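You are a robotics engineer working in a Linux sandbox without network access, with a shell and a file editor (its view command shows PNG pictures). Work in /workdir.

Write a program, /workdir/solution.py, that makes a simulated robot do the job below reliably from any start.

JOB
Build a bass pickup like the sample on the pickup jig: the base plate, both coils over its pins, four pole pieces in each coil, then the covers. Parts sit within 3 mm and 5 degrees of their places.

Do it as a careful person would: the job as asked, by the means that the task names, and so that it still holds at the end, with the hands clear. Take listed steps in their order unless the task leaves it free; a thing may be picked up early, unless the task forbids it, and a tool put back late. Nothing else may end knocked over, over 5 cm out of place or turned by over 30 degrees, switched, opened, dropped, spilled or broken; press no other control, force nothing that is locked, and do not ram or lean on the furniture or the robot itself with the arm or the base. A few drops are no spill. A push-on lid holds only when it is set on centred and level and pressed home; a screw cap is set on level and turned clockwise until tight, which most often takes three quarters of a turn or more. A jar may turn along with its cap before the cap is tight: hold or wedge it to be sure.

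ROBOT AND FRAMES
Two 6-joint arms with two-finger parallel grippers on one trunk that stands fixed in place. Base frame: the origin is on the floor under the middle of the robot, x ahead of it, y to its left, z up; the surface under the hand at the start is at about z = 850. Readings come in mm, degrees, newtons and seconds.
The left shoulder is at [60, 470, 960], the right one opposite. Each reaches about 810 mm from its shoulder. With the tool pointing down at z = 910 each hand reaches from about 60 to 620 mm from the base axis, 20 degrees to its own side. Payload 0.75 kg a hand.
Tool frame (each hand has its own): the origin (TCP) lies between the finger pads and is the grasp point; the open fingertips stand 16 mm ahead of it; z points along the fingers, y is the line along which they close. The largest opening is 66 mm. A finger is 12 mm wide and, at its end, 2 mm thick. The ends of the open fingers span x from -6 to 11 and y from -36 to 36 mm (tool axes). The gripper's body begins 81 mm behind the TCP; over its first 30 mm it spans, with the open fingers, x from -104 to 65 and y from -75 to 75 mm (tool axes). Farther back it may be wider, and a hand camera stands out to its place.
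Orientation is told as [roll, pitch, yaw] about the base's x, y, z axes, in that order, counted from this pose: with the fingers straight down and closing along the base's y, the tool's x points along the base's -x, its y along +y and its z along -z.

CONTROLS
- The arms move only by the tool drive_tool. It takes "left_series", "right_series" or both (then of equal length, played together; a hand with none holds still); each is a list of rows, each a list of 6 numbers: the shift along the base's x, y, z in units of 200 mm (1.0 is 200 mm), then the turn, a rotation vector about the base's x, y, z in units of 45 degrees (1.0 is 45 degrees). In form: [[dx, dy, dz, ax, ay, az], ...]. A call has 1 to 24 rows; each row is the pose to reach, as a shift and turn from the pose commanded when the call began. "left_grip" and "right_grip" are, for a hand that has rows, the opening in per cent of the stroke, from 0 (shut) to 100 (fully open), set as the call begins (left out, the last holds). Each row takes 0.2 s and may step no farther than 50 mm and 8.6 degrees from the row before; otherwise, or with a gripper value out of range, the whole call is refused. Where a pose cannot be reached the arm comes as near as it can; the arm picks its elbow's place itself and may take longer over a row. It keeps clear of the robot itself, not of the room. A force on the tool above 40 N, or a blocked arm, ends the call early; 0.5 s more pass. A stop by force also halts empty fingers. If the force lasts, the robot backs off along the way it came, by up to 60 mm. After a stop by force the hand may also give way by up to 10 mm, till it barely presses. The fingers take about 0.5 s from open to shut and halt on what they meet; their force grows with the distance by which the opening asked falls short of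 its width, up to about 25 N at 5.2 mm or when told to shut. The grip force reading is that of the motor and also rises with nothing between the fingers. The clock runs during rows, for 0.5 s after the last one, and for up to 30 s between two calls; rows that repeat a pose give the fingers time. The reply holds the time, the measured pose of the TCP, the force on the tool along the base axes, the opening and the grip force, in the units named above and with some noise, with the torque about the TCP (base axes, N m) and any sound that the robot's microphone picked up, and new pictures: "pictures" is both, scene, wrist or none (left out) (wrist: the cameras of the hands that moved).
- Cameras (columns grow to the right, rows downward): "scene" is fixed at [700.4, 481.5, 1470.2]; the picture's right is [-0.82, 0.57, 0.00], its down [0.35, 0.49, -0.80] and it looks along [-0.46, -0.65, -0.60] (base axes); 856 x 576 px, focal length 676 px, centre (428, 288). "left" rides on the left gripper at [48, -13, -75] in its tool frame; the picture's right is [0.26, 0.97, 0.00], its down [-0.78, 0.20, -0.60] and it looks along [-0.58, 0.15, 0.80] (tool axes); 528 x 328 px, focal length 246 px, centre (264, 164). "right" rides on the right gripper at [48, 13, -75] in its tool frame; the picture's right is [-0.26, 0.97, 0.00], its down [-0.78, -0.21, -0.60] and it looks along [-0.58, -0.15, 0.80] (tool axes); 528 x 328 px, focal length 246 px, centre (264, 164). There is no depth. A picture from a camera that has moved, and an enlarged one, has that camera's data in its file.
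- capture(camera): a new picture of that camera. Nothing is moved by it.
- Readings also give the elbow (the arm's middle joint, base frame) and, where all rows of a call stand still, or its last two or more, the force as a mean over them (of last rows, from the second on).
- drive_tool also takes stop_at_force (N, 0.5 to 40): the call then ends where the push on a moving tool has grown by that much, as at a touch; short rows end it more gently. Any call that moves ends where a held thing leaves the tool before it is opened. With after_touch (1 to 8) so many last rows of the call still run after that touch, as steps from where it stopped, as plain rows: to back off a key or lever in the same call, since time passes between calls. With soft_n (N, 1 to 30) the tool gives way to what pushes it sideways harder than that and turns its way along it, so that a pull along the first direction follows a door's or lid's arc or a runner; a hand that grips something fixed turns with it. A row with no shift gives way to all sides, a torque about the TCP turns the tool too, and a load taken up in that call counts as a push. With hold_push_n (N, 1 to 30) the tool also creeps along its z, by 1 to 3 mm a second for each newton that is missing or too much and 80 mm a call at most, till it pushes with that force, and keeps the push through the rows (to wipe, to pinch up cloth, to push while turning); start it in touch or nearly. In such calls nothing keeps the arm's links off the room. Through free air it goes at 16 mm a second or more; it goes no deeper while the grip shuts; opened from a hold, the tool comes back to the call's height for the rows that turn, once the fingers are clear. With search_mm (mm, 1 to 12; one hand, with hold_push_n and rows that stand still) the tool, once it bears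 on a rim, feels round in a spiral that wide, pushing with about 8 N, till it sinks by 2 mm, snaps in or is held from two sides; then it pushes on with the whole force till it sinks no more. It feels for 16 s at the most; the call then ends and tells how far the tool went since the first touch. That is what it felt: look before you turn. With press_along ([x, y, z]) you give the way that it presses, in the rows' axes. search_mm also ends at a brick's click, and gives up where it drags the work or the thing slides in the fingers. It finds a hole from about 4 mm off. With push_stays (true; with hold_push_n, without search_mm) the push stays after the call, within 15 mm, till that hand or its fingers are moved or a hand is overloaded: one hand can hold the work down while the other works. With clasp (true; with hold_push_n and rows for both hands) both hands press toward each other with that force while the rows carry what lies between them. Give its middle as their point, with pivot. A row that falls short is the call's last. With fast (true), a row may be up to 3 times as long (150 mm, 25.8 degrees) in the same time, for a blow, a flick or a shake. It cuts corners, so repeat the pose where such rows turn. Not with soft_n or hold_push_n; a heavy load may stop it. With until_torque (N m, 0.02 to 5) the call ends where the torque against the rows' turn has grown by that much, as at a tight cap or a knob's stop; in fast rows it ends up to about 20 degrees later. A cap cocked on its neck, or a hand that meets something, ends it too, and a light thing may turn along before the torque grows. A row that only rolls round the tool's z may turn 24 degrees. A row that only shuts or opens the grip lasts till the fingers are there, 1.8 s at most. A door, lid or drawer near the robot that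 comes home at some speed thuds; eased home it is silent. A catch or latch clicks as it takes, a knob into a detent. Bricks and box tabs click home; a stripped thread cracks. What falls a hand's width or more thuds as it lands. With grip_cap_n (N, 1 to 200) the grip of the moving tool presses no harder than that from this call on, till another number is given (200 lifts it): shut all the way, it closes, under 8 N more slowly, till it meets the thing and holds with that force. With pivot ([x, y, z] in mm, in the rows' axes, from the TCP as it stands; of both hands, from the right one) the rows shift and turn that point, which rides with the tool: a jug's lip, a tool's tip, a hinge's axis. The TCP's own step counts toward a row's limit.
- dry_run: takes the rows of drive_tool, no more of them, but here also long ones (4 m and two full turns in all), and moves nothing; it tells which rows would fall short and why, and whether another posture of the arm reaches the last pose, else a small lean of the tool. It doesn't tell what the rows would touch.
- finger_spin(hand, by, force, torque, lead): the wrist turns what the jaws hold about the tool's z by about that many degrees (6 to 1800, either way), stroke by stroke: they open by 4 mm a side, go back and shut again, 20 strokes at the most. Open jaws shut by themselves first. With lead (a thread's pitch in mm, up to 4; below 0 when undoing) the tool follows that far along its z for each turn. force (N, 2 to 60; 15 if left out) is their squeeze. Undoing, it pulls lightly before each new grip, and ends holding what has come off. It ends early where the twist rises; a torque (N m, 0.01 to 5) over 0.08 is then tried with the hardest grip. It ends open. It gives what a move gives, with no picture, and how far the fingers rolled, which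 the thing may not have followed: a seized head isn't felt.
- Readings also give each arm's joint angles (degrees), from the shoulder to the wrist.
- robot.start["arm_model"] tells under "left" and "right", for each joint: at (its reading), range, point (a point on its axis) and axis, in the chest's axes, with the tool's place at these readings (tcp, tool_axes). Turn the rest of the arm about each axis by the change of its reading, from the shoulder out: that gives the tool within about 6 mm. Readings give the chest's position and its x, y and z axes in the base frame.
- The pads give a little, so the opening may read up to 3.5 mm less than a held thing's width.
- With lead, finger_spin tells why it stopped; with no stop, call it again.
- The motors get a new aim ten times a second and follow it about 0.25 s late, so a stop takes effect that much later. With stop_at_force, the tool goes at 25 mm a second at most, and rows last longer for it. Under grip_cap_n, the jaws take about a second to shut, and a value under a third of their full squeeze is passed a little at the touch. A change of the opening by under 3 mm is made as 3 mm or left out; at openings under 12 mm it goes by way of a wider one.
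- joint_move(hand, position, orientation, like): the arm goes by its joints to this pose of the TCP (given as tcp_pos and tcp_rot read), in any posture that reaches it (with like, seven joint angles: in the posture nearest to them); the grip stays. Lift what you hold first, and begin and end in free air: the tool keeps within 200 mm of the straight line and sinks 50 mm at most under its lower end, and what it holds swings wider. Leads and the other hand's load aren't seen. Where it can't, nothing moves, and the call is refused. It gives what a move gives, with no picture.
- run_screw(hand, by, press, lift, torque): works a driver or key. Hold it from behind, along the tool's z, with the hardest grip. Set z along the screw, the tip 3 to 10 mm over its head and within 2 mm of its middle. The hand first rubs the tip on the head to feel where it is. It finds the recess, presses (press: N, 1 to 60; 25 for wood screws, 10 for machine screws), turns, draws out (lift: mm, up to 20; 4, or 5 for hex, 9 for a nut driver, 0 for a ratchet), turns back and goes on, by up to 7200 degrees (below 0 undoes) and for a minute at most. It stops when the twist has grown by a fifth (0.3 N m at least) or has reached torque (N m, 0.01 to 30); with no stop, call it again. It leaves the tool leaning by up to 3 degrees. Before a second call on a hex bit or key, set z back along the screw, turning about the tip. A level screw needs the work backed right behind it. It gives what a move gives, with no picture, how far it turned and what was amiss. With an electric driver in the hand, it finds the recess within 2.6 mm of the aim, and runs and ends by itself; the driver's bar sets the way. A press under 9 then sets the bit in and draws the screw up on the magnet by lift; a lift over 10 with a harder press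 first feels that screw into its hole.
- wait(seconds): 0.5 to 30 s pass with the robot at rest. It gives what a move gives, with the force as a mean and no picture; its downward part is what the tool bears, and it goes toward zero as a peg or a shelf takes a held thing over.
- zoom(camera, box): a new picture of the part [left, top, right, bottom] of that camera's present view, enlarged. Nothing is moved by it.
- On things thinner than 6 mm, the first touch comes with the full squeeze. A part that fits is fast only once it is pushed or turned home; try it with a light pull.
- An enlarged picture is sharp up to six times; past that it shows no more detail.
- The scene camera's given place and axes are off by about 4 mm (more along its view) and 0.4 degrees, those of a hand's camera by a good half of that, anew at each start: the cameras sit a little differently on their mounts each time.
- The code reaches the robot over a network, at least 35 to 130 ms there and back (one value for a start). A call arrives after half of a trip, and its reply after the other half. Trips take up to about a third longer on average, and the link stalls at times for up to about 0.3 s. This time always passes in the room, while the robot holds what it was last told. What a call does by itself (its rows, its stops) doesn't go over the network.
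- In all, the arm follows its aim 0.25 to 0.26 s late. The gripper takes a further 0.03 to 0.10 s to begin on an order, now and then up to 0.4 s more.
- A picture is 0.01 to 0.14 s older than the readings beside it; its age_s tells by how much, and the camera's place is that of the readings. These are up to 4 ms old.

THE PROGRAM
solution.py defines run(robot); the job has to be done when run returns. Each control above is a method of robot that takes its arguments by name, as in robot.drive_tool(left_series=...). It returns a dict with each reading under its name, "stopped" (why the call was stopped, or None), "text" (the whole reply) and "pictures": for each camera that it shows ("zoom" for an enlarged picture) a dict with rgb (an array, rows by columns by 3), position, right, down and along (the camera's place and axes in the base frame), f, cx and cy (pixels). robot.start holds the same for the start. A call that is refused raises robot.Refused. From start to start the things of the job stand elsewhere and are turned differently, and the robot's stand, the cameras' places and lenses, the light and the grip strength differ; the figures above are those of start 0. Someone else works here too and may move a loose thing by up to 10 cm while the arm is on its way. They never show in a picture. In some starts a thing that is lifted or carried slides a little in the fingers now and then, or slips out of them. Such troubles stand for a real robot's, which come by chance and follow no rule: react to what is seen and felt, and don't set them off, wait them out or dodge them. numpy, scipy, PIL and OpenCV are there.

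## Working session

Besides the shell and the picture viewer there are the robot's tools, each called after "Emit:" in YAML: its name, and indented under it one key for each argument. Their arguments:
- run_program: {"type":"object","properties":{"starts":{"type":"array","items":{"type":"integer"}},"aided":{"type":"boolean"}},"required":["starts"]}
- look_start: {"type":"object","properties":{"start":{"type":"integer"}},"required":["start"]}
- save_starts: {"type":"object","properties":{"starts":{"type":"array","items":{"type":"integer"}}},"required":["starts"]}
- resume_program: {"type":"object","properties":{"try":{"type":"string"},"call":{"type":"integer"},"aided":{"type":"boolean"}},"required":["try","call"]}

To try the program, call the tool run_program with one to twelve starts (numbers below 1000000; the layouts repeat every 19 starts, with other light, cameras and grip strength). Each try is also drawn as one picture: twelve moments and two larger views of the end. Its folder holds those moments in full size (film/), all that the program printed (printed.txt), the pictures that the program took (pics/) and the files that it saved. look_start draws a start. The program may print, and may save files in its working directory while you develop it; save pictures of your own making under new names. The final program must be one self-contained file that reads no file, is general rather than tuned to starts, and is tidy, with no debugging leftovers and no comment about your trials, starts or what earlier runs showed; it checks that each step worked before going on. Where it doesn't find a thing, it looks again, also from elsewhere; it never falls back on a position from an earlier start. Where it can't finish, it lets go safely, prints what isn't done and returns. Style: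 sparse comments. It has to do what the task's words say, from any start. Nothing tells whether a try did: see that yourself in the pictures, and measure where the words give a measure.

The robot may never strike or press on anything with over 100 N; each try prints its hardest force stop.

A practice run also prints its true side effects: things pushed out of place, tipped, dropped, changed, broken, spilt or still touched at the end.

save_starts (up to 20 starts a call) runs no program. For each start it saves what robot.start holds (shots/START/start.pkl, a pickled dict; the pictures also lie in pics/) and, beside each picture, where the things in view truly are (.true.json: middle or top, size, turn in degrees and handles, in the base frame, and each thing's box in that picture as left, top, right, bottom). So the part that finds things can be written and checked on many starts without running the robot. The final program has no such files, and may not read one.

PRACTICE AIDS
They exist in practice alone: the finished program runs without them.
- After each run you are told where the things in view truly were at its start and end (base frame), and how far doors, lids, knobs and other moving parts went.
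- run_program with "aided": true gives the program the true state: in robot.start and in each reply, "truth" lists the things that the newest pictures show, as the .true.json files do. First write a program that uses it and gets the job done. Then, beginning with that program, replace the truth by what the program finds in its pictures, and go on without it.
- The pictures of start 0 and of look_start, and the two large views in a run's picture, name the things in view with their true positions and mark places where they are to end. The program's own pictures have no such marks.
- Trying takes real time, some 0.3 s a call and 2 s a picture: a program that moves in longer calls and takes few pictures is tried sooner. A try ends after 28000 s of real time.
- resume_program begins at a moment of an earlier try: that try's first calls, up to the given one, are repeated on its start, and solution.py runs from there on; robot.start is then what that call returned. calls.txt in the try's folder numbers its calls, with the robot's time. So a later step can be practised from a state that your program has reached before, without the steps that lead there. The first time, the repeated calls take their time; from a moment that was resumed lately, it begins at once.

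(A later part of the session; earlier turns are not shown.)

Emit:
run_program:
  starts: [20,21,22,24,26,29,30,31,33,34,36,37]

```text
start 20: the program ran to its end; ended at 629 s after 750 calls; force stops 0; side effects: none; picture: runs/013_start20/film.png
truly, at the start (base frame, mm): base plate middle [428.0, 44.0, 867.0], turned -97.0 degrees; pickup coil middle [369.0, -295.0, 857.0], turned -129.0 degrees; pickup cover middle [393.0, -408.0, 858.0], turned 127.0 degrees; pole piece middle [471.0, 217.0, 859.0], turned 13.0 degrees; pole piece middle [431.0, 175.0, 859.0], turned 65.0 degrees; pole piece middle [401.0, 187.0, 859.0], turned -149.0 degrees; pole piece middle [505.0, 5.0, 867.0], turned -90.0 degrees; pickup coil middle [499.0, -371.0, 857.0], turned -76.0 degrees; pickup cover middle [611.0, -318.0, 858.0], turned 163.0 degrees; pole piece middle [376.0, 216.0, 859.0], turned -65.0 degrees; pole piece middle [484.0, 178.0, 859.0], turned -27.0 degrees; pole piece middle [545.0, 45.0, 867.0], turned -90.0 degrees; pole piece middle [545.0, 5.0, 867.0], turned -90.0 degrees; plate rest middle [428.0, 44.0, 856.0], turned -97.0 degrees; pole piece holder middle [525.0, 65.0, 857.0], turned -90.0 degrees; sample pickup middle [561.0, -150.0, 877.0], turned -90.0 degrees
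truly, at the end (base frame, mm): base plate middle [435.0, -150.0, 875.0], turned -90.0 degrees; pickup coil middle [441.0, -327.0, 857.0], turned -90.0 degrees; pickup cover middle [393.0, -408.0, 858.0], turned 127.0 degrees; pole piece middle [471.0, 217.0, 859.0], turned 13.0 degrees; pole piece middle [431.0, 175.0, 859.0], turned 65.0 degrees; pole piece middle [401.0, 187.0, 859.0], turned -149.0 degrees; pole piece middle [505.0, 5.0, 867.0], turned -90.0 degrees; pickup coil middle [513.0, -311.0, 857.0], turned 90.0 degrees; pickup cover middle [611.0, -318.0, 858.0], turned 163.0 degrees; pole piece middle [376.0, 216.0, 859.0], turned -65.0 degrees; pole piece middle [484.0, 178.0, 859.0], turned -27.0 degrees; pole piece middle [545.0, 45.0, 867.0], turned -90.0 degrees; pole piece middle [545.0, 5.0, 867.0], turned -90.0 degrees
Trying again: the coil does not go home
Trying again: the coil is not where it was
Trying again: the coil does not go home
Trying again: the coil does not go home
Trying again: the coil does not go home
Trying again: the coil does not go home
Trying again: the coil is not in the fingers
Stopped: the coil does not go home
Not done: 2 of 2 coil parts are not in place.
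Not done: 2 of 2 cover parts are not in place.
Not done: 8 of 8 pole parts are not in place.

start 21: the program ran to its end; ended at 562 s after 564 calls; force stops 0; side effects: none; picture: runs/013_start21/film.png
truly, at the start (base frame, mm): base plate middle [310.0, 115.0, 867.0], turned -90.0 degrees; pickup coil middle [328.0, -338.0, 857.0], turned -41.0 degrees; pickup cover middle [453.0, -294.0, 858.0], turned 53.0 degrees; pole piece middle [365.0, 119.0, 859.0], turned -49.0 degrees; pole piece middle [328.0, 245.0, 859.0], turned -160.0 degrees; pole piece middle [455.0, 248.0, 859.0], turned -99.0 degrees; pole piece middle [413.0, 45.0, 867.0], turned -99.0 degrees; pickup coil middle [279.0, -409.0, 857.0], turned -30.0 degrees; pickup cover middle [254.0, -290.0, 858.0], turned -98.0 degrees; pole piece middle [274.0, 242.0, 859.0], turned -76.0 degrees; pole piece middle [402.0, 228.0, 859.0], turned 43.0 degrees; pole piece middle [373.0, 161.0, 859.0], turned 87.0 degrees; pole piece middle [453.0, 39.0, 867.0], turned -99.0 degrees; plate rest middle [310.0, 115.0, 856.0], turned -90.0 degrees; sample pickup middle [461.0, -100.0, 877.0], turned -90.0 degrees; pole piece holder middle [442.0, 101.0, 857.0], turned -99.0 degrees
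truly, at the end (base frame, mm): base plate middle [335.0, -100.0, 875.0], turned -90.0 degrees; pickup coil middle [319.0, -130.0, 881.0], turned 90.0 degrees; pickup cover middle [352.0, -70.0, 882.0], turned 90.0 degrees; pole piece middle [319.0, -124.0, 883.0], turned -18.0 degrees; pole piece middle [352.0, -75.0, 883.0], turned -24.0 degrees; pole piece middle [352.0, -52.0, 883.0], turned -162.0 degrees; pole piece middle [319.0, -148.0, 883.0], turned -61.0 degrees; pickup coil middle [352.0, -70.0, 881.0], turned 90.0 degrees; pickup cover middle [318.0, -130.0, 882.0], turned -89.0 degrees; pole piece middle [352.0, -63.0, 883.0], turned 37.0 degrees; pole piece middle [352.0, -88.0, 883.0], turned -151.0 degrees; pole piece middle [319.0, -111.0, 883.0], turned 102.0 degrees; pole piece middle [319.0, -135.0, 883.0], turned 106.0 degrees; plate rest middle [310.0, 115.0, 856.0], turned -90.0 degrees; nine-volt battery middle [585.0, -265.0, 874.0], turned -117.0 degrees
truly, parts that move: workbox handle turns from 0 (shut) to 72 (open) degrees: -0 at the start, -0 to -0 on the way, -0 at the end; front workbox catch turns from 0 (shut) to 180 (open) degrees: 0 at the start, 0 to 0 on the way, 0 at the end

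start 22: the program ran to its end; ended at 592 s after 598 calls; force stops 0; side effects: none; picture: runs/013_start22/film.png
truly, at the start (base frame, mm): base plate middle [310.0, 15.0, 867.0], turned -90.0 degrees; pickup coil middle [262.0, -118.0, 857.0], turned -98.0 degrees; pickup cover middle [501.0, -349.0, 858.0], turned 126.0 degrees; pole piece middle [249.0, 67.0, 859.0], turned -118.0 degrees; pole piece middle [288.0, 132.0, 859.0], turned -117.0 degrees; pole piece middle [399.0, 189.0, 859.0], turned -173.0 degrees; pole piece middle [421.0, -31.0, 867.0], turned -94.0 degrees; pickup coil middle [356.0, -452.0, 857.0], turned 117.0 degrees; pickup cover middle [297.0, -370.0, 858.0], turned 164.0 degrees; pole piece middle [463.0, 115.0, 859.0], turned 160.0 degrees; pole piece middle [368.0, 51.0, 859.0], turned -141.0 degrees; pole piece middle [247.0, 31.0, 859.0], turned 83.0 degrees; pole piece middle [461.0, -34.0, 867.0], turned -94.0 degrees; plate rest middle [310.0, 15.0, 856.0], turned -90.0 degrees; sample pickup middle [461.0, -200.0, 877.0], turned -90.0 degrees; pole piece holder middle [446.0, 28.0, 857.0], turned -94.0 degrees
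truly, at the end (base frame, mm): base plate middle [335.0, -200.0, 875.0], turned 90.0 degrees; pickup coil middle [352.0, -170.0, 881.0], turned -90.0 degrees; pickup cover middle [319.0, -230.0, 882.0], turned -90.0 degrees; pole piece middle [318.0, -248.0, 883.0], turned -106.0 degrees; pole piece middle [319.0, -237.0, 883.0], turned 76.0 degrees; pole piece middle [319.0, -213.0, 883.0], turned -161.0 degrees; pole piece middle [352.0, -189.0, 883.0], turned 106.0 degrees; pickup coil middle [319.0, -230.0, 881.0], turned -90.0 degrees; pickup cover middle [353.0, -170.0, 882.0], turned -90.0 degrees; pole piece middle [318.0, -225.0, 883.0], turned -168.0 degrees; pole piece middle [353.0, -164.0, 883.0], turned 71.0 degrees; pole piece middle [353.0, -152.0, 883.0], turned 107.0 degrees; pole piece middle [353.0, -176.0, 883.0], turned -45.0 degrees; nine-volt battery middle [585.0, -365.0, 874.0], turned -117.0 degrees; sample pickup middle [461.0, -200.0, 877.0], turned -90.0 degrees; guitar pick middle [562.0, 255.0, 851.0], turned -90.0 degrees
truly, parts that move: front workbox catch turns from 0 (shut) to 180 (open) degrees: 0 at the start, 0 to 0 on the way, 0 at the end

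start 24: the program ran to its end; ended at 861 s after 803 calls; force stops 0; side effects: none; picture: runs/013_start24/film.png
truly, at the start (base frame, mm): base plate middle [312.0, 11.0, 867.0], turned -90.0 degrees; pickup coil middle [499.0, -371.0, 857.0], turned -18.0 degrees; pickup cover middle [328.0, -428.0, 858.0], turned 121.0 degrees; pole piece middle [250.0, 101.0, 859.0], turned 83.0 degrees; pole piece middle [267.0, 142.0, 859.0], turned 55.0 degrees; pole piece middle [242.0, 40.0, 859.0], turned 4.0 degrees; pole piece middle [414.0, -50.0, 867.0], turned -87.0 degrees; pickup coil middle [422.0, -410.0, 857.0], turned 128.0 degrees; pickup cover middle [295.0, -331.0, 858.0], turned -97.0 degrees; pole piece middle [338.0, 151.0, 859.0], turned 158.0 degrees; pole piece middle [368.0, 4.0, 859.0], turned -102.0 degrees; pole piece middle [381.0, 141.0, 859.0], turned -98.0 degrees; pole piece middle [454.0, -48.0, 867.0], turned -87.0 degrees; plate rest middle [312.0, 11.0, 856.0], turned -90.0 degrees; pole piece holder middle [431.0, 11.0, 857.0], turned -87.0 degrees; sample pickup middle [461.0, -200.0, 877.0], turned -90.0 degrees
truly, at the end (base frame, mm): base plate middle [336.0, -200.0, 875.0], turned 90.0 degrees; pickup coil middle [353.0, -170.0, 881.0], turned 90.0 degrees; pickup cover middle [319.0, -230.0, 882.0], turned -90.0 degrees; pole piece middle [319.0, -248.0, 883.0], turned 100.0 degrees; pole piece middle [319.0, -236.0, 883.0], turned -95.0 degrees; pole piece middle [353.0, -151.0, 883.0], turned 19.0 degrees; pole piece middle [353.0, -164.0, 883.0], turned 3.0 degrees; pickup coil middle [319.0, -230.0, 881.0], turned -90.0 degrees; pickup cover middle [353.0, -170.0, 882.0], turned -90.0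 degrees; pole piece middle [319.0, -212.0, 883.0], turned 172.0 degrees; pole piece middle [353.0, -176.0, 883.0], turned -74.0 degrees; pole piece middle [319.0, -224.0, 883.0], turned -79.0 degrees; pole piece middle [353.0, -188.0, 883.0], turned 120.0 degrees; nine-volt battery middle [585.0, -365.0, 874.0], turned -117.0 degrees; sample pickup middle [461.0, -200.0, 877.0], turned -90.0 degrees; guitar pick middle [562.0, 255.0, 851.0], turned -90.0 degrees
truly, parts that move: workbox handle turns from 0 (shut) to 72 (open) degrees: -0 at the start, -0 to -0 on the way, -0 at the end
Trying again: the place for the plate is not to be seen
Trying again: the place for the plate is not to be seen
Trying again: the place for the plate is not to be seen
Trying again: the place for the plate is not to be seen
Trying again: the place for the plate is not to be seen

start 26: the program ran to its end; ended at 706 s after 675 calls; force stops 0; side effects: none; picture: runs/013_start26/film.png
truly, at the start (base frame, mm): base plate middle [295.0, 61.0, 867.0], turned -86.0 degrees; pickup coil middle [270.0, -321.0, 857.0], turned -60.0 degrees; pickup cover middle [493.0, -307.0, 858.0], turned -87.0 degrees; pole piece middle [356.0, 81.0, 859.0], turned 63.0 degrees; pole piece middle [405.0, 246.0, 859.0], turned 73.0 degrees; pole piece middle [405.0, 45.0, 867.0], turned -90.0 degrees; pole piece middle [405.0, 5.0, 867.0], turned -90.0 degrees; pickup coil middle [371.0, -393.0, 857.0], turned -112.0 degrees; pickup cover middle [434.0, -400.0, 858.0], turned 105.0 degrees; pole piece middle [406.0, 180.0, 859.0], turned -111.0 degrees; pole piece middle [331.0, 167.0, 859.0], turned 177.0 degrees; pole piece middle [339.0, 198.0, 859.0], turned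 -180.0 degrees; pole piece middle [445.0, 5.0, 867.0], turned -90.0 degrees; plate rest middle [295.0, 61.0, 856.0], turned -86.0 degrees; pole piece holder middle [425.0, 65.0, 857.0], turned -90.0 degrees; sample pickup middle [461.0, -150.0, 877.0], turned -90.0 degrees
truly, at the end (base frame, mm): base plate middle [335.0, -150.0, 875.0], turned 90.0 degrees; pickup coil middle [352.0, -119.0, 881.0], turned -90.0 degrees; pickup cover middle [352.0, -119.0, 882.0], turned -89.0 degrees; pole piece middle [352.0, -101.0, 883.0], turned 94.0 degrees; pole piece middle [319.0, -161.0, 883.0], turned 73.0 degrees; pole piece middle [352.0, -114.0, 883.0], turned -63.0 degrees; pole piece middle [353.0, -137.0, 883.0], turned -61.0 degrees; pickup coil middle [318.0, -179.0, 881.0], turned -90.0 degrees; pickup cover middle [318.0, -180.0, 882.0], turned -90.0 degrees; pole piece middle [319.0, -185.0, 883.0], turned -99.0 degrees; pole piece middle [319.0, -197.0, 883.0], turned -169.0 degrees; pole piece middle [318.0, -173.0, 883.0], turned 17.0 degrees; pole piece middle [353.0, -125.0, 883.0], turned -45.0 degrees; nine-volt battery middle [585.0, -315.0, 874.0], turned -117.0 degrees; guitar pick middle [562.0, 305.0, 851.0], turned -90.0 degrees; guitar pick middle [548.0, 258.0, 851.0], turned -53.0 degrees
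truly, parts that move: workbox handle turns from 0 (shut) to 72 (open) degrees: -0 at the start, -0 to -0 on the way, -0 at the end; front workbox catch turns from 0 (shut) to 180 (open) degrees: 0 at the start, 0 to 0 on the way, 0 at the end
Trying again: the coil is not where it was

start 29: the program ran to its end; ended at 601 s after 613 calls; force stops 0; side effects: none; picture: runs/013_start29/film.png
truly, at the start (base frame, mm): base plate middle [331.0, -8.0, 867.0], turned -90.0 degrees; pickup coil middle [268.0, -291.0, 857.0], turned -56.0 degrees; pickup cover middle [362.0, -350.0, 858.0], turned -162.0 degrees; pole piece middle [271.0, 115.0, 859.0], turned -105.0 degrees; pole piece middle [405.0, 88.0, 859.0], turned 92.0 degrees; pole piece middle [372.0, 140.0, 859.0], turned -32.0 degrees; pole piece middle [409.0, -43.0, 867.0], turned -99.0 degrees; pickup coil middle [393.0, -469.0, 857.0], turned -112.0 degrees; pickup cover middle [320.0, -476.0, 858.0], turned 79.0 degrees; pole piece middle [275.0, 172.0, 859.0], turned 123.0 degrees; pole piece middle [259.0, 81.0, 859.0], turned -29.0 degrees; pole piece middle [264.0, 1.0, 859.0], turned -84.0 degrees; pole piece middle [448.0, -49.0, 867.0], turned -99.0 degrees; sample pickup middle [461.0, -200.0, 877.0], turned -90.0 degrees; plate rest middle [331.0, -8.0, 856.0], turned -90.0 degrees; pole piece holder middle [437.0, 13.0, 857.0], turned -99.0 degrees
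truly, at the end (base frame, mm): base plate middle [335.0, -200.0, 875.0], turned 90.0 degrees; pickup coil middle [352.0, -170.0, 881.0], turned -89.0 degrees; pickup cover middle [352.0, -170.0, 882.0], turned -89.0 degrees; pole piece middle [319.0, -236.0, 883.0], turned -87.0 degrees; pole piece middle [351.0, -152.0, 883.0], turned 17.0 degrees; pole piece middle [319.0, -224.0, 883.0], turned 29.0 degrees; pole piece middle [352.0, -187.0, 883.0], turned 148.0 degrees; pickup coil middle [319.0, -230.0, 881.0], turned -90.0 degrees; pickup cover middle [319.0, -230.0, 882.0], turned 90.0 degrees; pole piece middle [318.0, -212.0, 883.0], turned -162.0 degrees; pole piece middle [319.0, -248.0, 883.0], turned -15.0 degrees; pole piece middle [351.0, -164.0, 883.0], turned -51.0 degrees; pole piece middle [351.0, -176.0, 883.0], turned 106.0 degrees; nine-volt battery middle [585.0, -365.0, 874.0], turned -117.0 degrees; sample pickup middle [461.0, -200.0, 877.0], turned -90.0 degrees; guitar pick middle [562.0, 255.0, 851.0], turned -90.0 degrees
truly, parts that move: front workbox catch turns from 0 (shut) to 180 (open) degrees: 0 at the start, 0 to 0 on the way, 0 at the end

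start 30: the program ran to its end; ended at 602 s after 630 calls; force stops 0; side effects: none; picture: runs/013_start30/film.png
truly, at the start (base frame, mm): base plate middle [332.0, 174.0, 867.0], turned -84.0 degrees; pickup coil middle [254.0, -123.0, 857.0], turned 38.0 degrees; pickup cover middle [518.0, -208.0, 858.0], turned 172.0 degrees; pole piece middle [459.0, 266.0, 859.0], turned 179.0 degrees; pole piece middle [430.0, 337.0, 859.0], turned 85.0 degrees; pole piece middle [377.0, 306.0, 859.0], turned -8.0 degrees; pole piece middle [415.0, 92.0, 867.0], turned -86.0 degrees; pickup coil middle [265.0, -265.0, 857.0], turned 109.0 degrees; pickup cover middle [393.0, -249.0, 858.0], turned -126.0 degrees; pole piece middle [350.0, 337.0, 859.0], turned 122.0 degrees; pole piece middle [261.0, 167.0, 859.0], turned 127.0 degrees; pole piece middle [315.0, 286.0, 859.0], turned 16.0 degrees; pole piece middle [454.0, 95.0, 867.0], turned -86.0 degrees; sample pickup middle [461.0, -50.0, 877.0], turned -90.0 degrees; plate rest middle [332.0, 174.0, 856.0], turned -84.0 degrees; pole piece holder middle [431.0, 153.0, 857.0], turned -86.0 degrees
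truly, at the end (base frame, mm): base plate middle [335.0, -50.0, 875.0], turned 90.0 degrees; pickup coil middle [353.0, -20.0, 881.0], turned 90.0 degrees; pickup cover middle [319.0, -81.0, 882.0], turned -89.0 degrees; pole piece middle [353.0, -2.0, 883.0], turned 118.0 degrees; pole piece middle [318.0, -62.0, 883.0], turned -96.0 degrees; pole piece middle [319.0, -86.0, 883.0], turned 141.0 degrees; pole piece middle [353.0, -26.0, 883.0], turned -43.0 degrees; pickup coil middle [319.0, -80.0, 881.0], turned 90.0 degrees; pickup cover middle [353.0, -20.0, 882.0], turned -90.0 degrees; pole piece middle [318.0, -74.0, 883.0], turned 62.0 degrees; pole piece middle [353.0, -14.0, 883.0], turned -82.0 degrees; pole piece middle [319.0, -98.0, 883.0], turned 134.0 degrees; pole piece middle [353.0, -38.0, 883.0], turned -55.0 degrees; plate rest middle [332.0, 174.0, 856.0], turned -84.0 degrees; pole piece holder middle [431.0, 153.0, 857.0], turned -86.0 degrees; guitar pick middle [546.0, 227.0, 851.0], turned 21.0 degrees

start 31: the program ran to its end; ended at 886 s after 945 calls; force stops 0; side effects: none; picture: runs/013_start31/film.png
truly, at the start (base frame, mm): base plate middle [318.0, 100.0, 867.0], turned -90.0 degrees; pickup coil middle [384.0, -256.0, 857.0], turned -155.0 degrees; pickup cover middle [403.0, -365.0, 858.0], turned -101.0 degrees; pole piece middle [372.0, 96.0, 859.0], turned 98.0 degrees; pole piece middle [355.0, 211.0, 859.0], turned -2.0 degrees; pole piece middle [451.0, 251.0, 859.0], turned 103.0 degrees; pole piece middle [405.0, 55.0, 867.0], turned -90.0 degrees; pickup coil middle [284.0, -259.0, 857.0], turned -153.0 degrees; pickup cover middle [525.0, -250.0, 858.0], turned 100.0 degrees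; pole piece middle [411.0, 235.0, 859.0], turned -16.0 degrees; pole piece middle [306.0, 208.0, 859.0], turned -151.0 degrees; pole piece middle [368.0, 276.0, 859.0], turned -121.0 degrees; pole piece middle [445.0, 55.0, 867.0], turned -90.0 degrees; plate rest middle [318.0, 100.0, 856.0], turned -90.0 degrees; sample pickup middle [461.0, -100.0, 877.0], turned -90.0 degrees; pole piece holder middle [425.0, 115.0, 857.0], turned -90.0 degrees
truly, at the end (base frame, mm): base plate middle [335.0, -100.0, 875.0], turned 90.0 degrees; pickup coil middle [447.0, -261.0, 857.0], turned -90.0 degrees; pickup cover middle [403.0, -365.0, 858.0], turned -101.0 degrees; pole piece middle [372.0, 96.0, 859.0], turned 98.0 degrees; pole piece middle [355.0, 211.0, 859.0], turned -2.0 degrees; pole piece middle [451.0, 251.0, 859.0], turned 103.0 degrees; pole piece middle [405.0, 55.0, 867.0], turned -90.0 degrees; pickup coil middle [353.0, -69.0, 881.0], turned -90.0 degrees; pickup cover middle [525.0, -250.0, 858.0], turned 100.0 degrees; pole piece middle [411.0, 235.0, 859.0], turned -16.0 degrees; pole piece middle [306.0, 208.0, 859.0], turned -151.0 degrees; pole piece middle [368.0, 276.0, 859.0], turned -121.0 degrees; pole piece middle [445.0, 55.0, 867.0], turned -90.0 degrees; plate rest middle [318.0, 100.0, 856.0], turned -90.0 degrees; nine-volt battery middle [585.0, -265.0, 874.0], turned -117.0 degrees
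truly, parts that move: front workbox catch turns from 0 (shut) to 180 (open) degrees: 0 at the start, 0 to 0 on the way, 0 at the end
Trying again: the coil does not go home
Trying again: the coil does not go home
Trying again: the coil does not go home
Trying again: the coil does not go home
Trying again: the coil does not go home
Trying again: the coil does not go home
Trying again: the coil does not go home
Stopped: the coil does not go home
Not done: 1 of 2 coil parts are not in place.
Not done: 2 of 2 cover parts are not in place.
Not done: 8 of 8 pole parts are not in place.

start 33: the program ran to its end; ended at 705 s after 712 calls; force stops 0; side effects: none; picture: runs/013_start33/film.png
truly, at the start (base frame, mm): base plate middle [346.0, 55.0, 867.0], turned -75.0 degrees; pickup coil middle [393.0, -309.0, 857.0], turned -14.0 degrees; pickup cover middle [307.0, -304.0, 858.0], turned 74.0 degrees; pole piece middle [425.0, 238.0, 859.0], turned -70.0 degrees; pole piece middle [349.0, 199.0, 859.0], turned -40.0 degrees; pole piece middle [294.0, 168.0, 859.0], turned -155.0 degrees; pole piece middle [455.0, 5.0, 867.0], turned -90.0 degrees; pickup coil middle [558.0, -328.0, 857.0], turned 113.0 degrees; pickup cover middle [376.0, -406.0, 858.0], turned 84.0 degrees; pole piece middle [362.0, 252.0, 859.0], turned 14.0 degrees; pole piece middle [421.0, 57.0, 859.0], turned 102.0 degrees; pole piece middle [518.0, 83.0, 859.0], turned -172.0 degrees; pole piece middle [495.0, 5.0, 867.0], turned -90.0 degrees; plate rest middle [346.0, 55.0, 856.0], turned -75.0 degrees; sample pickup middle [511.0, -150.0, 877.0], turned -90.0 degrees; pole piece holder middle [475.0, 65.0, 857.0], turned -90.0 degrees
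truly, at the end (base frame, mm): base plate middle [385.0, -150.0, 875.0], turned 90.0 degrees; pickup coil middle [403.0, -120.0, 881.0], turned 90.0 degrees; pickup cover middle [403.0, -120.0, 882.0], turned 90.0 degrees; pole piece middle [369.0, -173.0, 883.0], turned -70.0 degrees; pole piece middle [369.0, -185.0, 883.0], turned -24.0 degrees; pole piece middle [369.0, -198.0, 883.0], turned -140.0 degrees; pole piece middle [403.0, -138.0, 883.0], turned -44.0 degrees; pickup coil middle [369.0, -180.0, 881.0], turned -90.0 degrees; pickup cover middle [368.0, -180.0, 882.0], turned 90.0 degrees; pole piece middle [368.0, -162.0, 883.0], turned 14.0 degrees; pole piece middle [403.0, -125.0, 883.0], turned 134.0 degrees; pole piece middle [403.0, -101.0, 883.0], turned -16.0 degrees; pole piece middle [403.0, -114.0, 883.0], turned -45.0 degrees

start 34: the program ran to its end; ended at 672 s after 653 calls; force stops 0; side effects: none; picture: runs/013_start34/film.png
truly, at the start (base frame, mm): base plate middle [365.0, 46.0, 867.0], turned -88.0 degrees; pickup coil middle [497.0, -297.0, 857.0], turned 35.0 degrees; pickup cover middle [337.0, -365.0, 858.0], turned -143.0 degrees; pole piece middle [304.0, 99.0, 859.0], turned 83.0 degrees; pole piece middle [432.0, 77.0, 859.0], turned 67.0 degrees; pole piece middle [305.0, 73.0, 859.0], turned 55.0 degrees; pole piece middle [473.0, 18.0, 867.0], turned -98.0 degrees; pickup coil middle [320.0, -261.0, 857.0], turned 179.0 degrees; pickup cover middle [505.0, -416.0, 858.0], turned -36.0 degrees; pole piece middle [390.0, 155.0, 859.0], turned 135.0 degrees; pole piece middle [443.0, 236.0, 859.0], turned -55.0 degrees; pole piece middle [368.0, 244.0, 859.0], turned -102.0 degrees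; pole piece middle [512.0, 13.0, 867.0], turned -98.0 degrees; plate rest middle [365.0, 46.0, 856.0], turned -88.0 degrees; pole piece holder middle [500.0, 75.0, 857.0], turned -98.0 degrees; sample pickup middle [511.0, -150.0, 877.0], turned -90.0 degrees
truly, at the end (base frame, mm): base plate middle [385.0, -150.0, 875.0], turned 90.0 degrees; pickup coil middle [368.0, -180.0, 881.0], turned 90.0 degrees; pickup cover middle [403.0, -120.0, 882.0], turned -90.0 degrees; pole piece middle [369.0, -198.0, 883.0], turned 99.0 degrees; pole piece middle [403.0, -114.0, 883.0], turned 99.0 degrees; pole piece middle [403.0, -102.0, 883.0], turned 83.0 degrees; pole piece middle [403.0, -138.0, 883.0], turned -62.0 degrees; pickup coil middle [403.0, -120.0, 881.0], turned -90.0 degrees; pickup cover middle [368.0, -180.0, 882.0], turned 90.0 degrees; pole piece middle [368.0, -186.0, 883.0], turned 150.0 degrees; pole piece middle [368.0, -174.0, 883.0], turned -53.0 degrees; pole piece middle [368.0, -162.0, 883.0], turned 78.0 degrees; pole piece middle [403.0, -126.0, 883.0], turned -60.0 degrees
truly, parts that move: workbox handle turns from 0 (shut) to 72 (open) degrees: -0 at the start, -0 to -0 on the way, -0 at the end

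start 36: the program ran to its end; ended at 645 s after 624 calls; force stops 0; side effects: none; picture: runs/013_start36/film.png
truly, at the start (base frame, mm): base plate middle [341.0, -2.0, 867.0], turned -98.0 degrees; pickup coil middle [524.0, -392.0, 857.0], turned 151.0 degrees; pickup cover middle [377.0, -436.0, 858.0], turned -2.0 degrees; pole piece middle [321.0, 163.0, 859.0], turned -37.0 degrees; pole piece middle [353.0, 106.0, 859.0], turned -25.0 degrees; pole piece middle [407.0, 23.0, 859.0], turned -8.0 degrees; pole piece middle [455.0, -45.0, 867.0], turned -90.0 degrees; pickup coil middle [323.0, -322.0, 857.0], turned -102.0 degrees; pickup cover middle [439.0, -367.0, 858.0], turned 107.0 degrees; pole piece middle [276.0, 35.0, 859.0], turned 33.0 degrees; pole piece middle [467.0, 175.0, 859.0], turned 140.0 degrees; pole piece middle [518.0, 40.0, 859.0], turned 134.0 degrees; pole piece middle [495.0, -45.0, 867.0], turned -90.0 degrees; plate rest middle [341.0, -2.0, 856.0], turned -98.0 degrees; sample pickup middle [511.0, -200.0, 877.0], turned -90.0 degrees; pole piece holder middle [475.0, 15.0, 857.0], turned -90.0 degrees
truly, at the end (base frame, mm): base plate middle [385.0, -200.0, 875.0], turned 90.0 degrees; pickup coil middle [368.0, -229.0, 881.0], turned -90.0 degrees; pickup cover middle [368.0, -229.0, 882.0], turned 90.0 degrees; pole piece middle [368.0, -223.0, 883.0], turned -13.0 degrees; pole piece middle [368.0, -235.0, 883.0], turned 165.0 degrees; pole piece middle [403.0, -163.0, 883.0], turned 13.0 degrees; pole piece middle [403.0, -187.0, 883.0], turned -45.0 degrees; pickup coil middle [403.0, -169.0, 881.0], turned -90.0 degrees; pickup cover middle [403.0, -170.0, 882.0], turned -90.0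 degrees; pole piece middle [368.0, -248.0, 883.0], turned -86.0 degrees; pole piece middle [369.0, -211.0, 883.0], turned 139.0 degrees; pole piece middle [403.0, -151.0, 883.0], turned 0.0 degrees; pole piece middle [403.0, -175.0, 883.0], turned -45.0 degrees; sample pickup middle [511.0, -200.0, 877.0], turned -90.0 degrees
truly, parts that move: workbox handle turns from 0 (shut) to 72 (open) degrees: -0 at the start, -0 to -0 on the way, -0 at the end

start 37: the program ran to its end; ended at 909 s after 998 calls; force stops 0; side effects: none; picture: runs/013_start37/film.png
truly, at the start (base frame, mm): base plate middle [304.0, 154.0, 867.0], turned -90.0 degrees; pickup coil middle [352.0, -307.0, 857.0], turned -41.0 degrees; pickup cover middle [449.0, -292.0, 858.0], turned 90.0 degrees; pole piece middle [375.0, 208.0, 859.0], turned -73.0 degrees; pole piece middle [367.0, 108.0, 859.0], turned -124.0 degrees; pole piece middle [321.0, 296.0, 859.0], turned -14.0 degrees; pole piece middle [410.0, 49.0, 867.0], turned -91.0 degrees; pickup coil middle [264.0, -307.0, 857.0], turned 61.0 degrees; pickup cover middle [328.0, -401.0, 858.0], turned 6.0 degrees; pole piece middle [360.0, 289.0, 859.0], turned -141.0 degrees; pole piece middle [443.0, 258.0, 859.0], turned 48.0 degrees; pole piece middle [388.0, 122.0, 859.0], turned -143.0 degrees; pole piece middle [450.0, 48.0, 867.0], turned -91.0 degrees; plate rest middle [304.0, 154.0, 856.0], turned -90.0 degrees; pole piece holder middle [431.0, 108.0, 857.0], turned -91.0 degrees; sample pickup middle [461.0, -100.0, 877.0], turned -90.0 degrees
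truly, at the end (base frame, mm): base plate middle [335.0, -100.0, 875.0], turned -90.0 degrees; pickup coil middle [314.0, -266.0, 857.0], turned 90.0 degrees; pickup cover middle [449.0, -292.0, 858.0], turned 90.0 degrees; pole piece middle [375.0, 208.0, 859.0], turned -73.0 degrees; pole piece middle [367.0, 108.0, 859.0], turned -124.0 degrees; pole piece middle [321.0, 296.0, 859.0], turned -14.0 degrees; pole piece middle [410.0, 49.0, 867.0], turned -91.0 degrees; pickup coil middle [319.0, -129.0, 881.0], turned 90.0 degrees; pickup cover middle [328.0, -401.0, 858.0], turned 6.0 degrees; pole piece middle [360.0, 289.0, 859.0], turned -141.0 degrees; pole piece middle [443.0, 258.0, 859.0], turned 48.0 degrees; pole piece middle [388.0, 122.0, 859.0], turned -143.0 degrees; pole piece middle [450.0, 48.0, 867.0], turned -91.0 degrees; plate rest middle [304.0, 154.0, 856.0], turned -90.0 degrees; guitar pick middle [562.0, 355.0, 851.0], turned -90.0 degrees; guitar pick middle [548.0, 308.0, 851.0], turned -53.0 degrees
truly, parts that move: front workbox catch turns from 0 (shut) to 180 (open) degrees: 0 at the start, 0 to 0 on the way, 0 at the end; test button slides from 0 (shut) to 4 (open) mm: -0 at the start, -0 to -0 on the way, -0 at the end
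Trying again: the coil does not go home
Trying again: the coil does not go home
Trying again: the coil does not go home
Trying again: the coil does not go home
Trying again: the coil does not go home
Trying again: the coil does not go home
Trying again: the coil does not go home
Stopped: the coil does not go home
Not done: 1 of 2 coil parts are not in place.
Not done: 2 of 2 cover parts are not in place.
Not done: 8 of 8 pole parts are not in place.
```

```bash
cd /workdir; ls src w runs | head -120; wc -l src/*
```

```text
runs:
002_start8
003_start0
003_start3
004_start10
004_start12
004_start4
004_start6
004_start7
005_start0
005_start9
006_start0
007_start0
007_start9
008_start0
008_start1
008_start12
008_start2
008_start3
008_start4
008_start5
008_start6
008_start7
008_start8
009_start0
009_start9
011_start0
011_start4
011_start8
011_start9
012_start0
012_start13
012_start4
012_start6
012_start8
012_start9
013_start20
013_start21
013_start22
013_start24
013_start26
013_start29
013_start30
013_start31
013_start33
013_start34
013_start36
013_start37

src:
a_geom.py
b_vis.py
c_world.py
d_find.py
e_arm.py
f_plan.py
g_job.py
z_dbg.py

w:
003_start0.png
003_start3.png
build.sh
cal1.pkl
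cal1.py
cal2.pkl
cal2.py
cal3.py
det_012_start4.pkl
det_012_start8.pkl
dim_coil.png
dim_cover.png
dim_holder.png
dim_jig.png
dim_plate.png
dims.py
e1.py
e2.py
e3.py
ed.py
explib.py
fing.py
fr.py
fr2.py
fr3.py
fr4.py
held_012_start0.pkl
held_012_start13.pkl
held_012_start6.pkl
held_012_start8.pkl
held_012_start9.pkl
inhand.pkl
kin.py
lag.py
lib.py
m.png
m0.png
m1.png
m2.png
mont.py
o1.txt
o2.txt
plot.py
replay.py
st.py
sum.sh
sv.py
sv2.py
sv3.py
t1.py
t10.py
t11.py
t12.py
t13.py
t14.py
t15.py
t2.py
t20.py
t21.py
t22.py
  181 src/a_geom.py
  242 src/b_vis.py
  188 src/c_world.py
  158 src/d_find.py
  274 src/e_arm.py
  171 src/f_plan.py
  386 src/g_job.py
   94 src/z_dbg.py
 1694 total
```

```bash
cd /workdir; cat src/g_job.py
```

```text
# ---------------------------------------------------------------- the job

# How a thing may sit in the fingers, about the fingertips: as it was picked, after a slide and after a knock.
HELD = spread(0.6, 0.1, 0.5, 0.2, 0.3, 0.2)
SLID = HELD + spread(0.8, 0, 3, 0, 0, 0)
KNOCKED = SLID + spread(0, 0, 0, 2, 7, 0)
MOVED = spread(6, 6, 0, 0, 0, 8)
UNSEATED = spread(1, 1, 3, 3, 3, 1)
JOSTLED = spread(0.3, 0.3, 0, 0, 0, 0.2)
SHIFTS = [(0, 0), (0, 0), (0.9, 0), (-0.9, 0), (0, 0.9), (0, -0.9)]


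class Job:
    def __init__(self, robot):
        self.world = World()
        self.scene = Scene(robot, self.world)
        self.arms = [Arm(robot, self.world, side) for side in ('right', 'left')]
        self.planner = Planner(self.world, self.arms)
        self.goals = []
        self.false_spots = []
        self.lost_at = None

    # ------------------------------------------------------------ looking

    def make_way(self, arm):
        for other in self.arms:
            if other is not arm:
                other.park()

    def survey(self, swing=0.0):
        for arm in self.arms:
            arm.park(swing)
        return self.scene.panorama(BENCH)

    def view(self, arm, point, turned, distance):
        """Brings the camera to where the point shows beyond the open fingertips, if the arm gets there."""
        outward = unit(np.r_[(point - arm.shoulder)[:2], 0])
        ahead = arm.eye[:3, 3] + distance * unit([-0.33, -0.1 * np.sign(arm.eye[1, 3]), 1])
        for lean in range(0, 50, 5):
            R = turn(np.cross(outward, UP) * lean * DEG) @ turn(UP * (np.arctan2(outward[1], outward[0]) + turned * DEG)) @ DOWN
            hand = pose(R, point - R @ ahead)
            hand = raised(hand, max(0, TABLE + 80 - arm.lowest(hand)))
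            if arm.reaches(hand):
                self.make_way(arm)
                arm.travel(hand)
                if arm.width < STROKE - 2:
                    arm.grip(STROKE)
                return arm.knows_fingers or arm.find_fingers()
        return False

    def nearest_arms(self, point):
        return sorted(self.arms, key=lambda arm: norm(point - arm.shoulder))

    def landmarks(self, picture, skip=()):
        """Learns from the larger things in the picture; tells which were seen."""
        order = [t for kind in COUNTS for t in self.world.of_kind(kind) if kind not in ('pole', 'sample', 'rest')]
        return [t for t in order if t not in skip and norm(t.T[:3, 3] - picture.source.hand[:3, 3]) < 190
                and self.world.see(picture, t)]

    def calibrate(self, arm):
        """Looks at a large thing from three sides, which tells the errors of the arm's joints."""
        seen = 0
        for landmark in [t for kind in ('jig', 'holder', 'plate') for t in self.world.of_kind(kind)]:
            for turned, distance, shift in (0, 190, 0), (-80, 175, 30), (80, 175, -30), (20, 215, 50), (-30, 180, -50):
                point = apply(landmark.T, [shift, 0, 12])
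                if seen < 3 and norm((landmark.middle - arm.shoulder)[:2]) < 720 and self.view(arm, point, turned, distance):
                    picture = arm.look()
                    if self.world.see(picture, landmark, spread(3, 3, 0, 0, 0, 1)):
                        self.landmarks(picture, [landmark])
                        detect(self.world, picture, 'sample', square(landmark.middle, 260))
                        seen += 1
        arm.calibrated = seen > 0

    def examine(self, kind, point, reach, turned=0):
        """Looks for missing things around a point with a hand's camera; returns the doubtful places."""
        for arm in self.nearest_arms(point) if self.world.lacks(kind) else []:
            if self.view(arm, point, turned, 160 + reach):
                area = square(point, reach + SHAPES[kind].size[0] / 2)
                picture = arm.look(np.array(list(itertools.product(area[:2], area[2:], [TABLE + 10]))), 8)
                self.landmarks(picture)
                return detect(self.world, picture, kind, area, askew=True)
        return []

    def search(self, kind):
        """Looks for missing things where one was lost, in the fixed camera, and then all over the bench."""
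        world, tried = self.world, []
        near = np.r_[(np.mean([t.middle for t in world.things] or [[400, 0, 0]], axis=0)
                      if self.lost_at is None else self.lost_at)[:2], TABLE + 10]

        def follow(hints):
            for point in hints:
                if all(norm(point - other) > 20 for other in tried):
                    tried.append(point)
                    for turned in 0, 70, -70:
                        if not self.examine(kind, point, 25, turned):
                            break

        def on_bench(points, margin):
            bench = self.planner.bench
            return [p for p in points if bench is None or outside(bench, p[None])[0] < margin]

        if self.lost_at is not None:
            follow(self.examine(kind, near, 50)[:1])
        for swing in 0, 50 * DEG:
            if world.lacks(kind):
                picture = self.survey(swing)
                follow(on_bench(detect(world, picture, kind, avoid=self.false_spots), 110)[:4])
                if kind == 'pole':
                    follow(on_bench(detect(world, picture, kind, askew=True, least=np.inf), 110)[:6])
        sweep = on_bench(ground_grid(BENCH, TABLE + 10, 90).reshape(-1, 3), 70)
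        for point in sorted(sweep, key=lambda p: norm(p - near)):
            follow(self.examine(kind, point, 55)[:1])
        self.lost_at = None

    def lose(self, thing, point, why):
        self.world.remove(thing)
        self.world.clues.clear()
        self.lost_at = point
        return Mishap(f'the {thing.kind} {why}')

    def in_hand(self, arm, picture, knocked):
        """Measures how the thing sits in the fingers, and masks it in the picture."""
        thing, bare = arm.held, picture.masked(np.zeros(picture.mask.shape))

        def outline(at):
            edges = self.world.outline(thing, None, at)
            return edges[~arm.fingers_hide(apply(at, edges[:, :3]))]

        fits = [locate(bare, inv(arm.taken @ arm.eye), rebased(S, pose(p=arm.taken[:3, 3])), outline, 0.5)
                for S in (HELD, SLID, KNOCKED)]
        handicaps = 0, 0.02, 0.03 if thing.kind != 'pole' else 0.06 if knocked else 0.15
        fit = fits[np.argmax([fit.quality - handicap for fit, handicap in zip(fits, handicaps)])]
        if fit.quality > 0.27:
            arm.grasp = inv(arm.eye @ fit.M)
        mask, M = picture.mask.astype(np.uint8), inv(arm.eye) @ inv(arm.grasp)
        for low, high in zip(thing.shape.low, thing.shape.high):
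            fill_outline(mask, picture.pixels(apply(M, list(itertools.product(*zip(low - 0.4, high + 0.4))))))
        return picture.masked(mask)

    def sight(self, arm, goal, knocked=False):
        """One picture of the held part and of what it goes on."""
        self.check_hold(arm)
        points = apply(arm.hand @ inv(arm.grasp), arm.held.shape.corners)
        picture = arm.look(np.vstack([points, goal.parent.corners]), 6) if goal.parent else arm.look(points, 20)
        return self.landmarks(self.in_hand(arm, picture, knocked))

    # ------------------------------------------------------------ handling

    def check_hold(self, arm):
        thing = arm.held
        if abs(arm.width - GRIPS[thing.kind][0] + 1) > 3:
            arm.held = None
            raise self.lose(thing, arm.hand[:3, 3], 'is not in the fingers')

    def claim(self, thing):
        """Counts a part as placed if it sits in an open goal."""
        for goal in self.goals:
            if goal.part is None and goal.kind == thing.kind and not thing.placed and goal.holds(thing):
                goal.part, thing.placed = thing, True
        return thing.placed

    def pick(self, arm, thing, goal):
        """Tells whether the thing was taken; it is not if it has to be planned anew or is in its place."""
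        _, grasp, source, opening = self.planner.plan(arm, thing, goal, thing.T)
        local, before = inv(thing.T) @ source, thing.corners
        depth = thing.corners[:, 2].max() - (source @ grasp)[2, 3]
        self.make_way(arm)
        for height, margin in (36, 22), (9, 7):
            arm.travel(raised(thing.T @ local @ grasp, depth + height))
            if abs(arm.width - opening) > 2:
                arm.grip(opening)
            if not self.world.see(arm.look(thing.corners, margin), thing, thing.own(MOVED)):
                self.false_spots.append(thing.middle)
                raise self.lose(thing, thing.middle, 'is not where it was')
            if self.claim(thing):
                return False
            if norm(thing.corners - before, axis=1).max() > 3 and np.isinf(
                    self.planner.strain(arm, thing.T @ local @ grasp, opening, thing)):
                return False
        hand = thing.T @ local @ grasp
        arm.settle(raised(hand, depth + 2), 0.7, 2)
        if not arm.lower(hand):
            raise Mishap(f'something is in the way of the {thing.kind}')
        arm.settle(hand, 0.6, 2)
        arm.grip(0)
        thing.T = thing.T @ local
        arm.held, arm.taken = thing, inv(thing.T) @ arm.hand
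        arm.taken[1, 3] = grasp[1, 3]
        arm.grasp = arm.taken
        self.world.remove(thing)
        self.check_hold(arm)
        arm.rise(26)
        self.check_hold(arm)
        return True

    def jostle(self):
        for goal in self.goals:
            if goal.part and goal.kind != 'pole':
                self.world.loosen(goal.part, JOSTLED)

    def insert(self, arm, goal, hand_at):
        """Lines the part up and tries it lightly, a little to each side in turn, till it goes in."""
        for attempt, shift in enumerate(SHIFTS):
            arm.move(hand_at(goal.entry + 7, shift))
            arm.settle(hand_at(goal.entry + 3, shift), 0.5, 2)
            self.sight(arm, goal, knocked=attempt % 2 == 1)
            arm.settle(hand_at(goal.entry + 2.5, shift), 0.4, 4)
            end = goal.drop(arm.grasp) - 0.4
            home = arm.lower(hand_at(max(goal.entry - 3, end), shift)) and arm.lower(hand_at(end, shift))
            self.jostle()
            if home or arm.width < 3:
                return
            arm.rise(hand_at(goal.entry + 9)[2, 3] - arm.hand[2, 3])
        raise Mishap(f'the {goal.kind} does not go home')

    def confirm(self, arm, thing, goal):
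        """Looks at a part that was let go, from a second side if need be."""
        slack = thing.own(UNSEATED if goal.parent else MOVED / 4)
        for again in False, True:
            if not again or self.view(arm, thing.middle, 60, 170):
                picture = arm.look(np.vstack([thing.corners, (goal.parent or thing).corners]), 10)
                self.landmarks(picture, [thing])
                if self.world.see(picture, thing, slack):
                    return self.claim(thing)
        raise self.lose(thing, thing.middle, 'is not where it was put')

    def press(self, arm, thing, hand):
        """Pushes down, with the fingertips, a part that has stopped short of its place."""
        arm.travel(raised(hand, 25))
        arm.grip(0 if thing.kind == 'pole' else 16)
        arm.settle(raised(hand, 14), 0.6, 3)
        arm.lower(raised(hand, -1))
        arm.rise(24)
        arm.grip(GRIPS[thing.kind][0] + 12)
        self.world.loosen(thing, UNSEATED)

    def place(self, arm, goal):
        thing = arm.held
        local = inv(goal.T) @ goal.options()[self.planner.aim(arm, thing, goal, arm.grasp)[1]]

        def hand_at(height, shift=(0, 0)):
            return raised(goal.T @ flat(*shift, 0) @ local @ arm.grasp, height)

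        for height in 16, 45:
            arm.travel(hand_at(goal.entry + height))
            if self.sight(arm, goal) or goal.parent is None:
                break
        else:
            raise Mishap(f'the place for the {goal.kind} is not to be seen')
        if goal.parent:
            self.insert(arm, goal, hand_at)
        else:
            arm.settle(hand_at(4), 1.0, 2)
            arm.lower(hand_at(-1.2))
        arm.move(raised(arm.hand, -0.2), free=False)
        arm.grip(GRIPS[goal.kind][0] + 7)
        arm.held, thing.T = None, goal.T @ local
        self.world.add(thing, thing.own(RESTING + (JOSTLED * 2 if goal.parent else MOVED / 16)))
        arm.rise(24)
        if not self.confirm(arm, thing, goal) and goal.parent:
            aside, above = goal.miss(thing)
            if aside < 2 and above < goal.entry - 1:
                self.press(arm, thing, goal.T @ local @ pose(arm.grasp[:3, :3], thing.shape.size[2] * UP))
                self.confirm(arm, thing, goal)
            if not thing.placed:
                raise Mishap(f'the {goal.kind} does not sit in its place')

    def let_go(self, arm):
        """Sets down what the hand holds, on a free spot or where it came from, and lifts the hand clear."""
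        thing = arm.held
        if thing:
            spots = self.planner.free_spots(thing, [arm], 3) + [Goal(thing.kind, thing.T)]
            usable = (spot for spot in spots if np.isfinite(self.planner.aim(arm, thing, spot, arm.grasp)[0]))
            self.place(arm, next(usable, spots[-1]))
        elif arm.lowest(arm.hand) < CARRY - 30:
            arm.grip(max(arm.width + 6, 14))
            arm.rise(30)

    def advance(self, goal):
        """One move of a loose part toward the goal."""
        def loose():
            return [t for t in self.world.of_kind(goal.kind) if not t.placed]

        if self.lost_at is not None or not loose():
            self.search(goal.kind)
            self.planner.chart()
        best = np.inf, None, None, None
        for thing in sorted(loose(), key=lambda t: (t.failures, norm(t.middle - goal.T[:3, 3]))):
            if best[0] > 9:
                best = min(best, (*self.planner.route(thing, goal), thing), key=lambda route: route[0])
        _, arm, stop, thing = best
        if thing is None:
            raise Mishap(f'no {goal.kind} is within reach')
        try:
            if self.pick(arm, thing, stop):
                self.place(arm, stop)
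        except Mishap:
            thing.failures += 1
            raise

    def fill(self, goals):
        """Works till each goal holds a part, and returns the parts."""
        self.goals += [goal for goal in goals if goal not in self.goals]
        mishaps = 0
        for _ in range(4 * len(goals) + 12):
            goal = next((goal for goal in goals if goal.part is None), None)
            if goal is None:
                return [goal.part for goal in goals]
            try:
                self.advance(goal)
            except Mishap as mishap:
                mishaps += 1
                if mishaps > 5 + len(goals):
                    raise
                print('Trying again:', mishap)
                self.clear_hands()
        raise Mishap(f'a {goals[0].kind} does not get to its place')

    def clear_hands(self):
        for arm, _ in itertools.product(self.arms, range(2)):
            try:
                self.let_go(arm)
            except Mishap as mishap:
                print('While letting go:', mishap)

    def prepare(self):
        world, picture = self.world, self.survey()
        for kind in 'jig', 'sample', 'holder', 'plate', 'rest':
            detect(world, picture, kind, least=0.36 if kind == 'sample' else 0.42)
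        self.search('jig')
        if world.lacks('jig'):
            raise Mishap('the jig is not to be found')
        for arm in reversed(self.arms):
            self.calibrate(arm)
        self.arms[:] = [arm for arm in self.arms if arm.calibrated]
        for kind in 'cover', 'coil', 'pole':
            detect(world, picture, kind, least=0.36 if kind == 'pole' else 0.42)
        self.planner.chart(picture)
        for kind in 'holder', 'plate', 'cover', 'coil', 'pole':
            self.search(kind)
        self.planner.chart()

    def review(self, goals):
        """A last look, after which parts that are seen out of place count as loose again."""
        jig = self.world.of_kind('jig')[0]
        for arm in self.nearest_arms(jig.middle):
            if self.view(arm, jig.middle, 0, 200):
                picture = arm.look(jig.corners, 10)
                self.world.see(picture, jig)
                for goal in goals:
                    if self.world.see(picture, goal.part, UNSEATED) and not goal.holds(goal.part):
                        goal.part.placed, goal.part = False, None
                return

    def build(self):
        self.prepare()
        plate, = self.fill([Goal('plate', flat(0, 0, 20), self.world.of_kind('jig')[0])])
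        coils = self.fill([Goal('coil', flat(30 * s, -17 * s, 3), plate) for s in SIDES])
        self.fill([Goal('pole', flat(x, 0, 0), coil) for coil in coils for x in BORES])
        covers = [Goal('cover', np.eye(4), coil) for coil in coils]
        self.fill(covers)
        self.review(covers)
        self.fill(covers)

    def finish(self):
        self.clear_hands()
        for arm in self.arms:
            try:
                arm.park()
            except Mishap as mishap:
                print('While parking:', mishap)
        for kind in GRIPS:
            missing = COUNTS[kind] - sum(goal.kind == kind and goal.part is not None for goal in self.goals)
            if missing:
                print(f'Not done: {missing} of {COUNTS[kind]} {kind} parts are not in place.')


def run(robot):
    job = Job(robot)
    try:
        job.build()
    except Mishap as mishap:
        print('Stopped:', mishap)
    job.finish()
```

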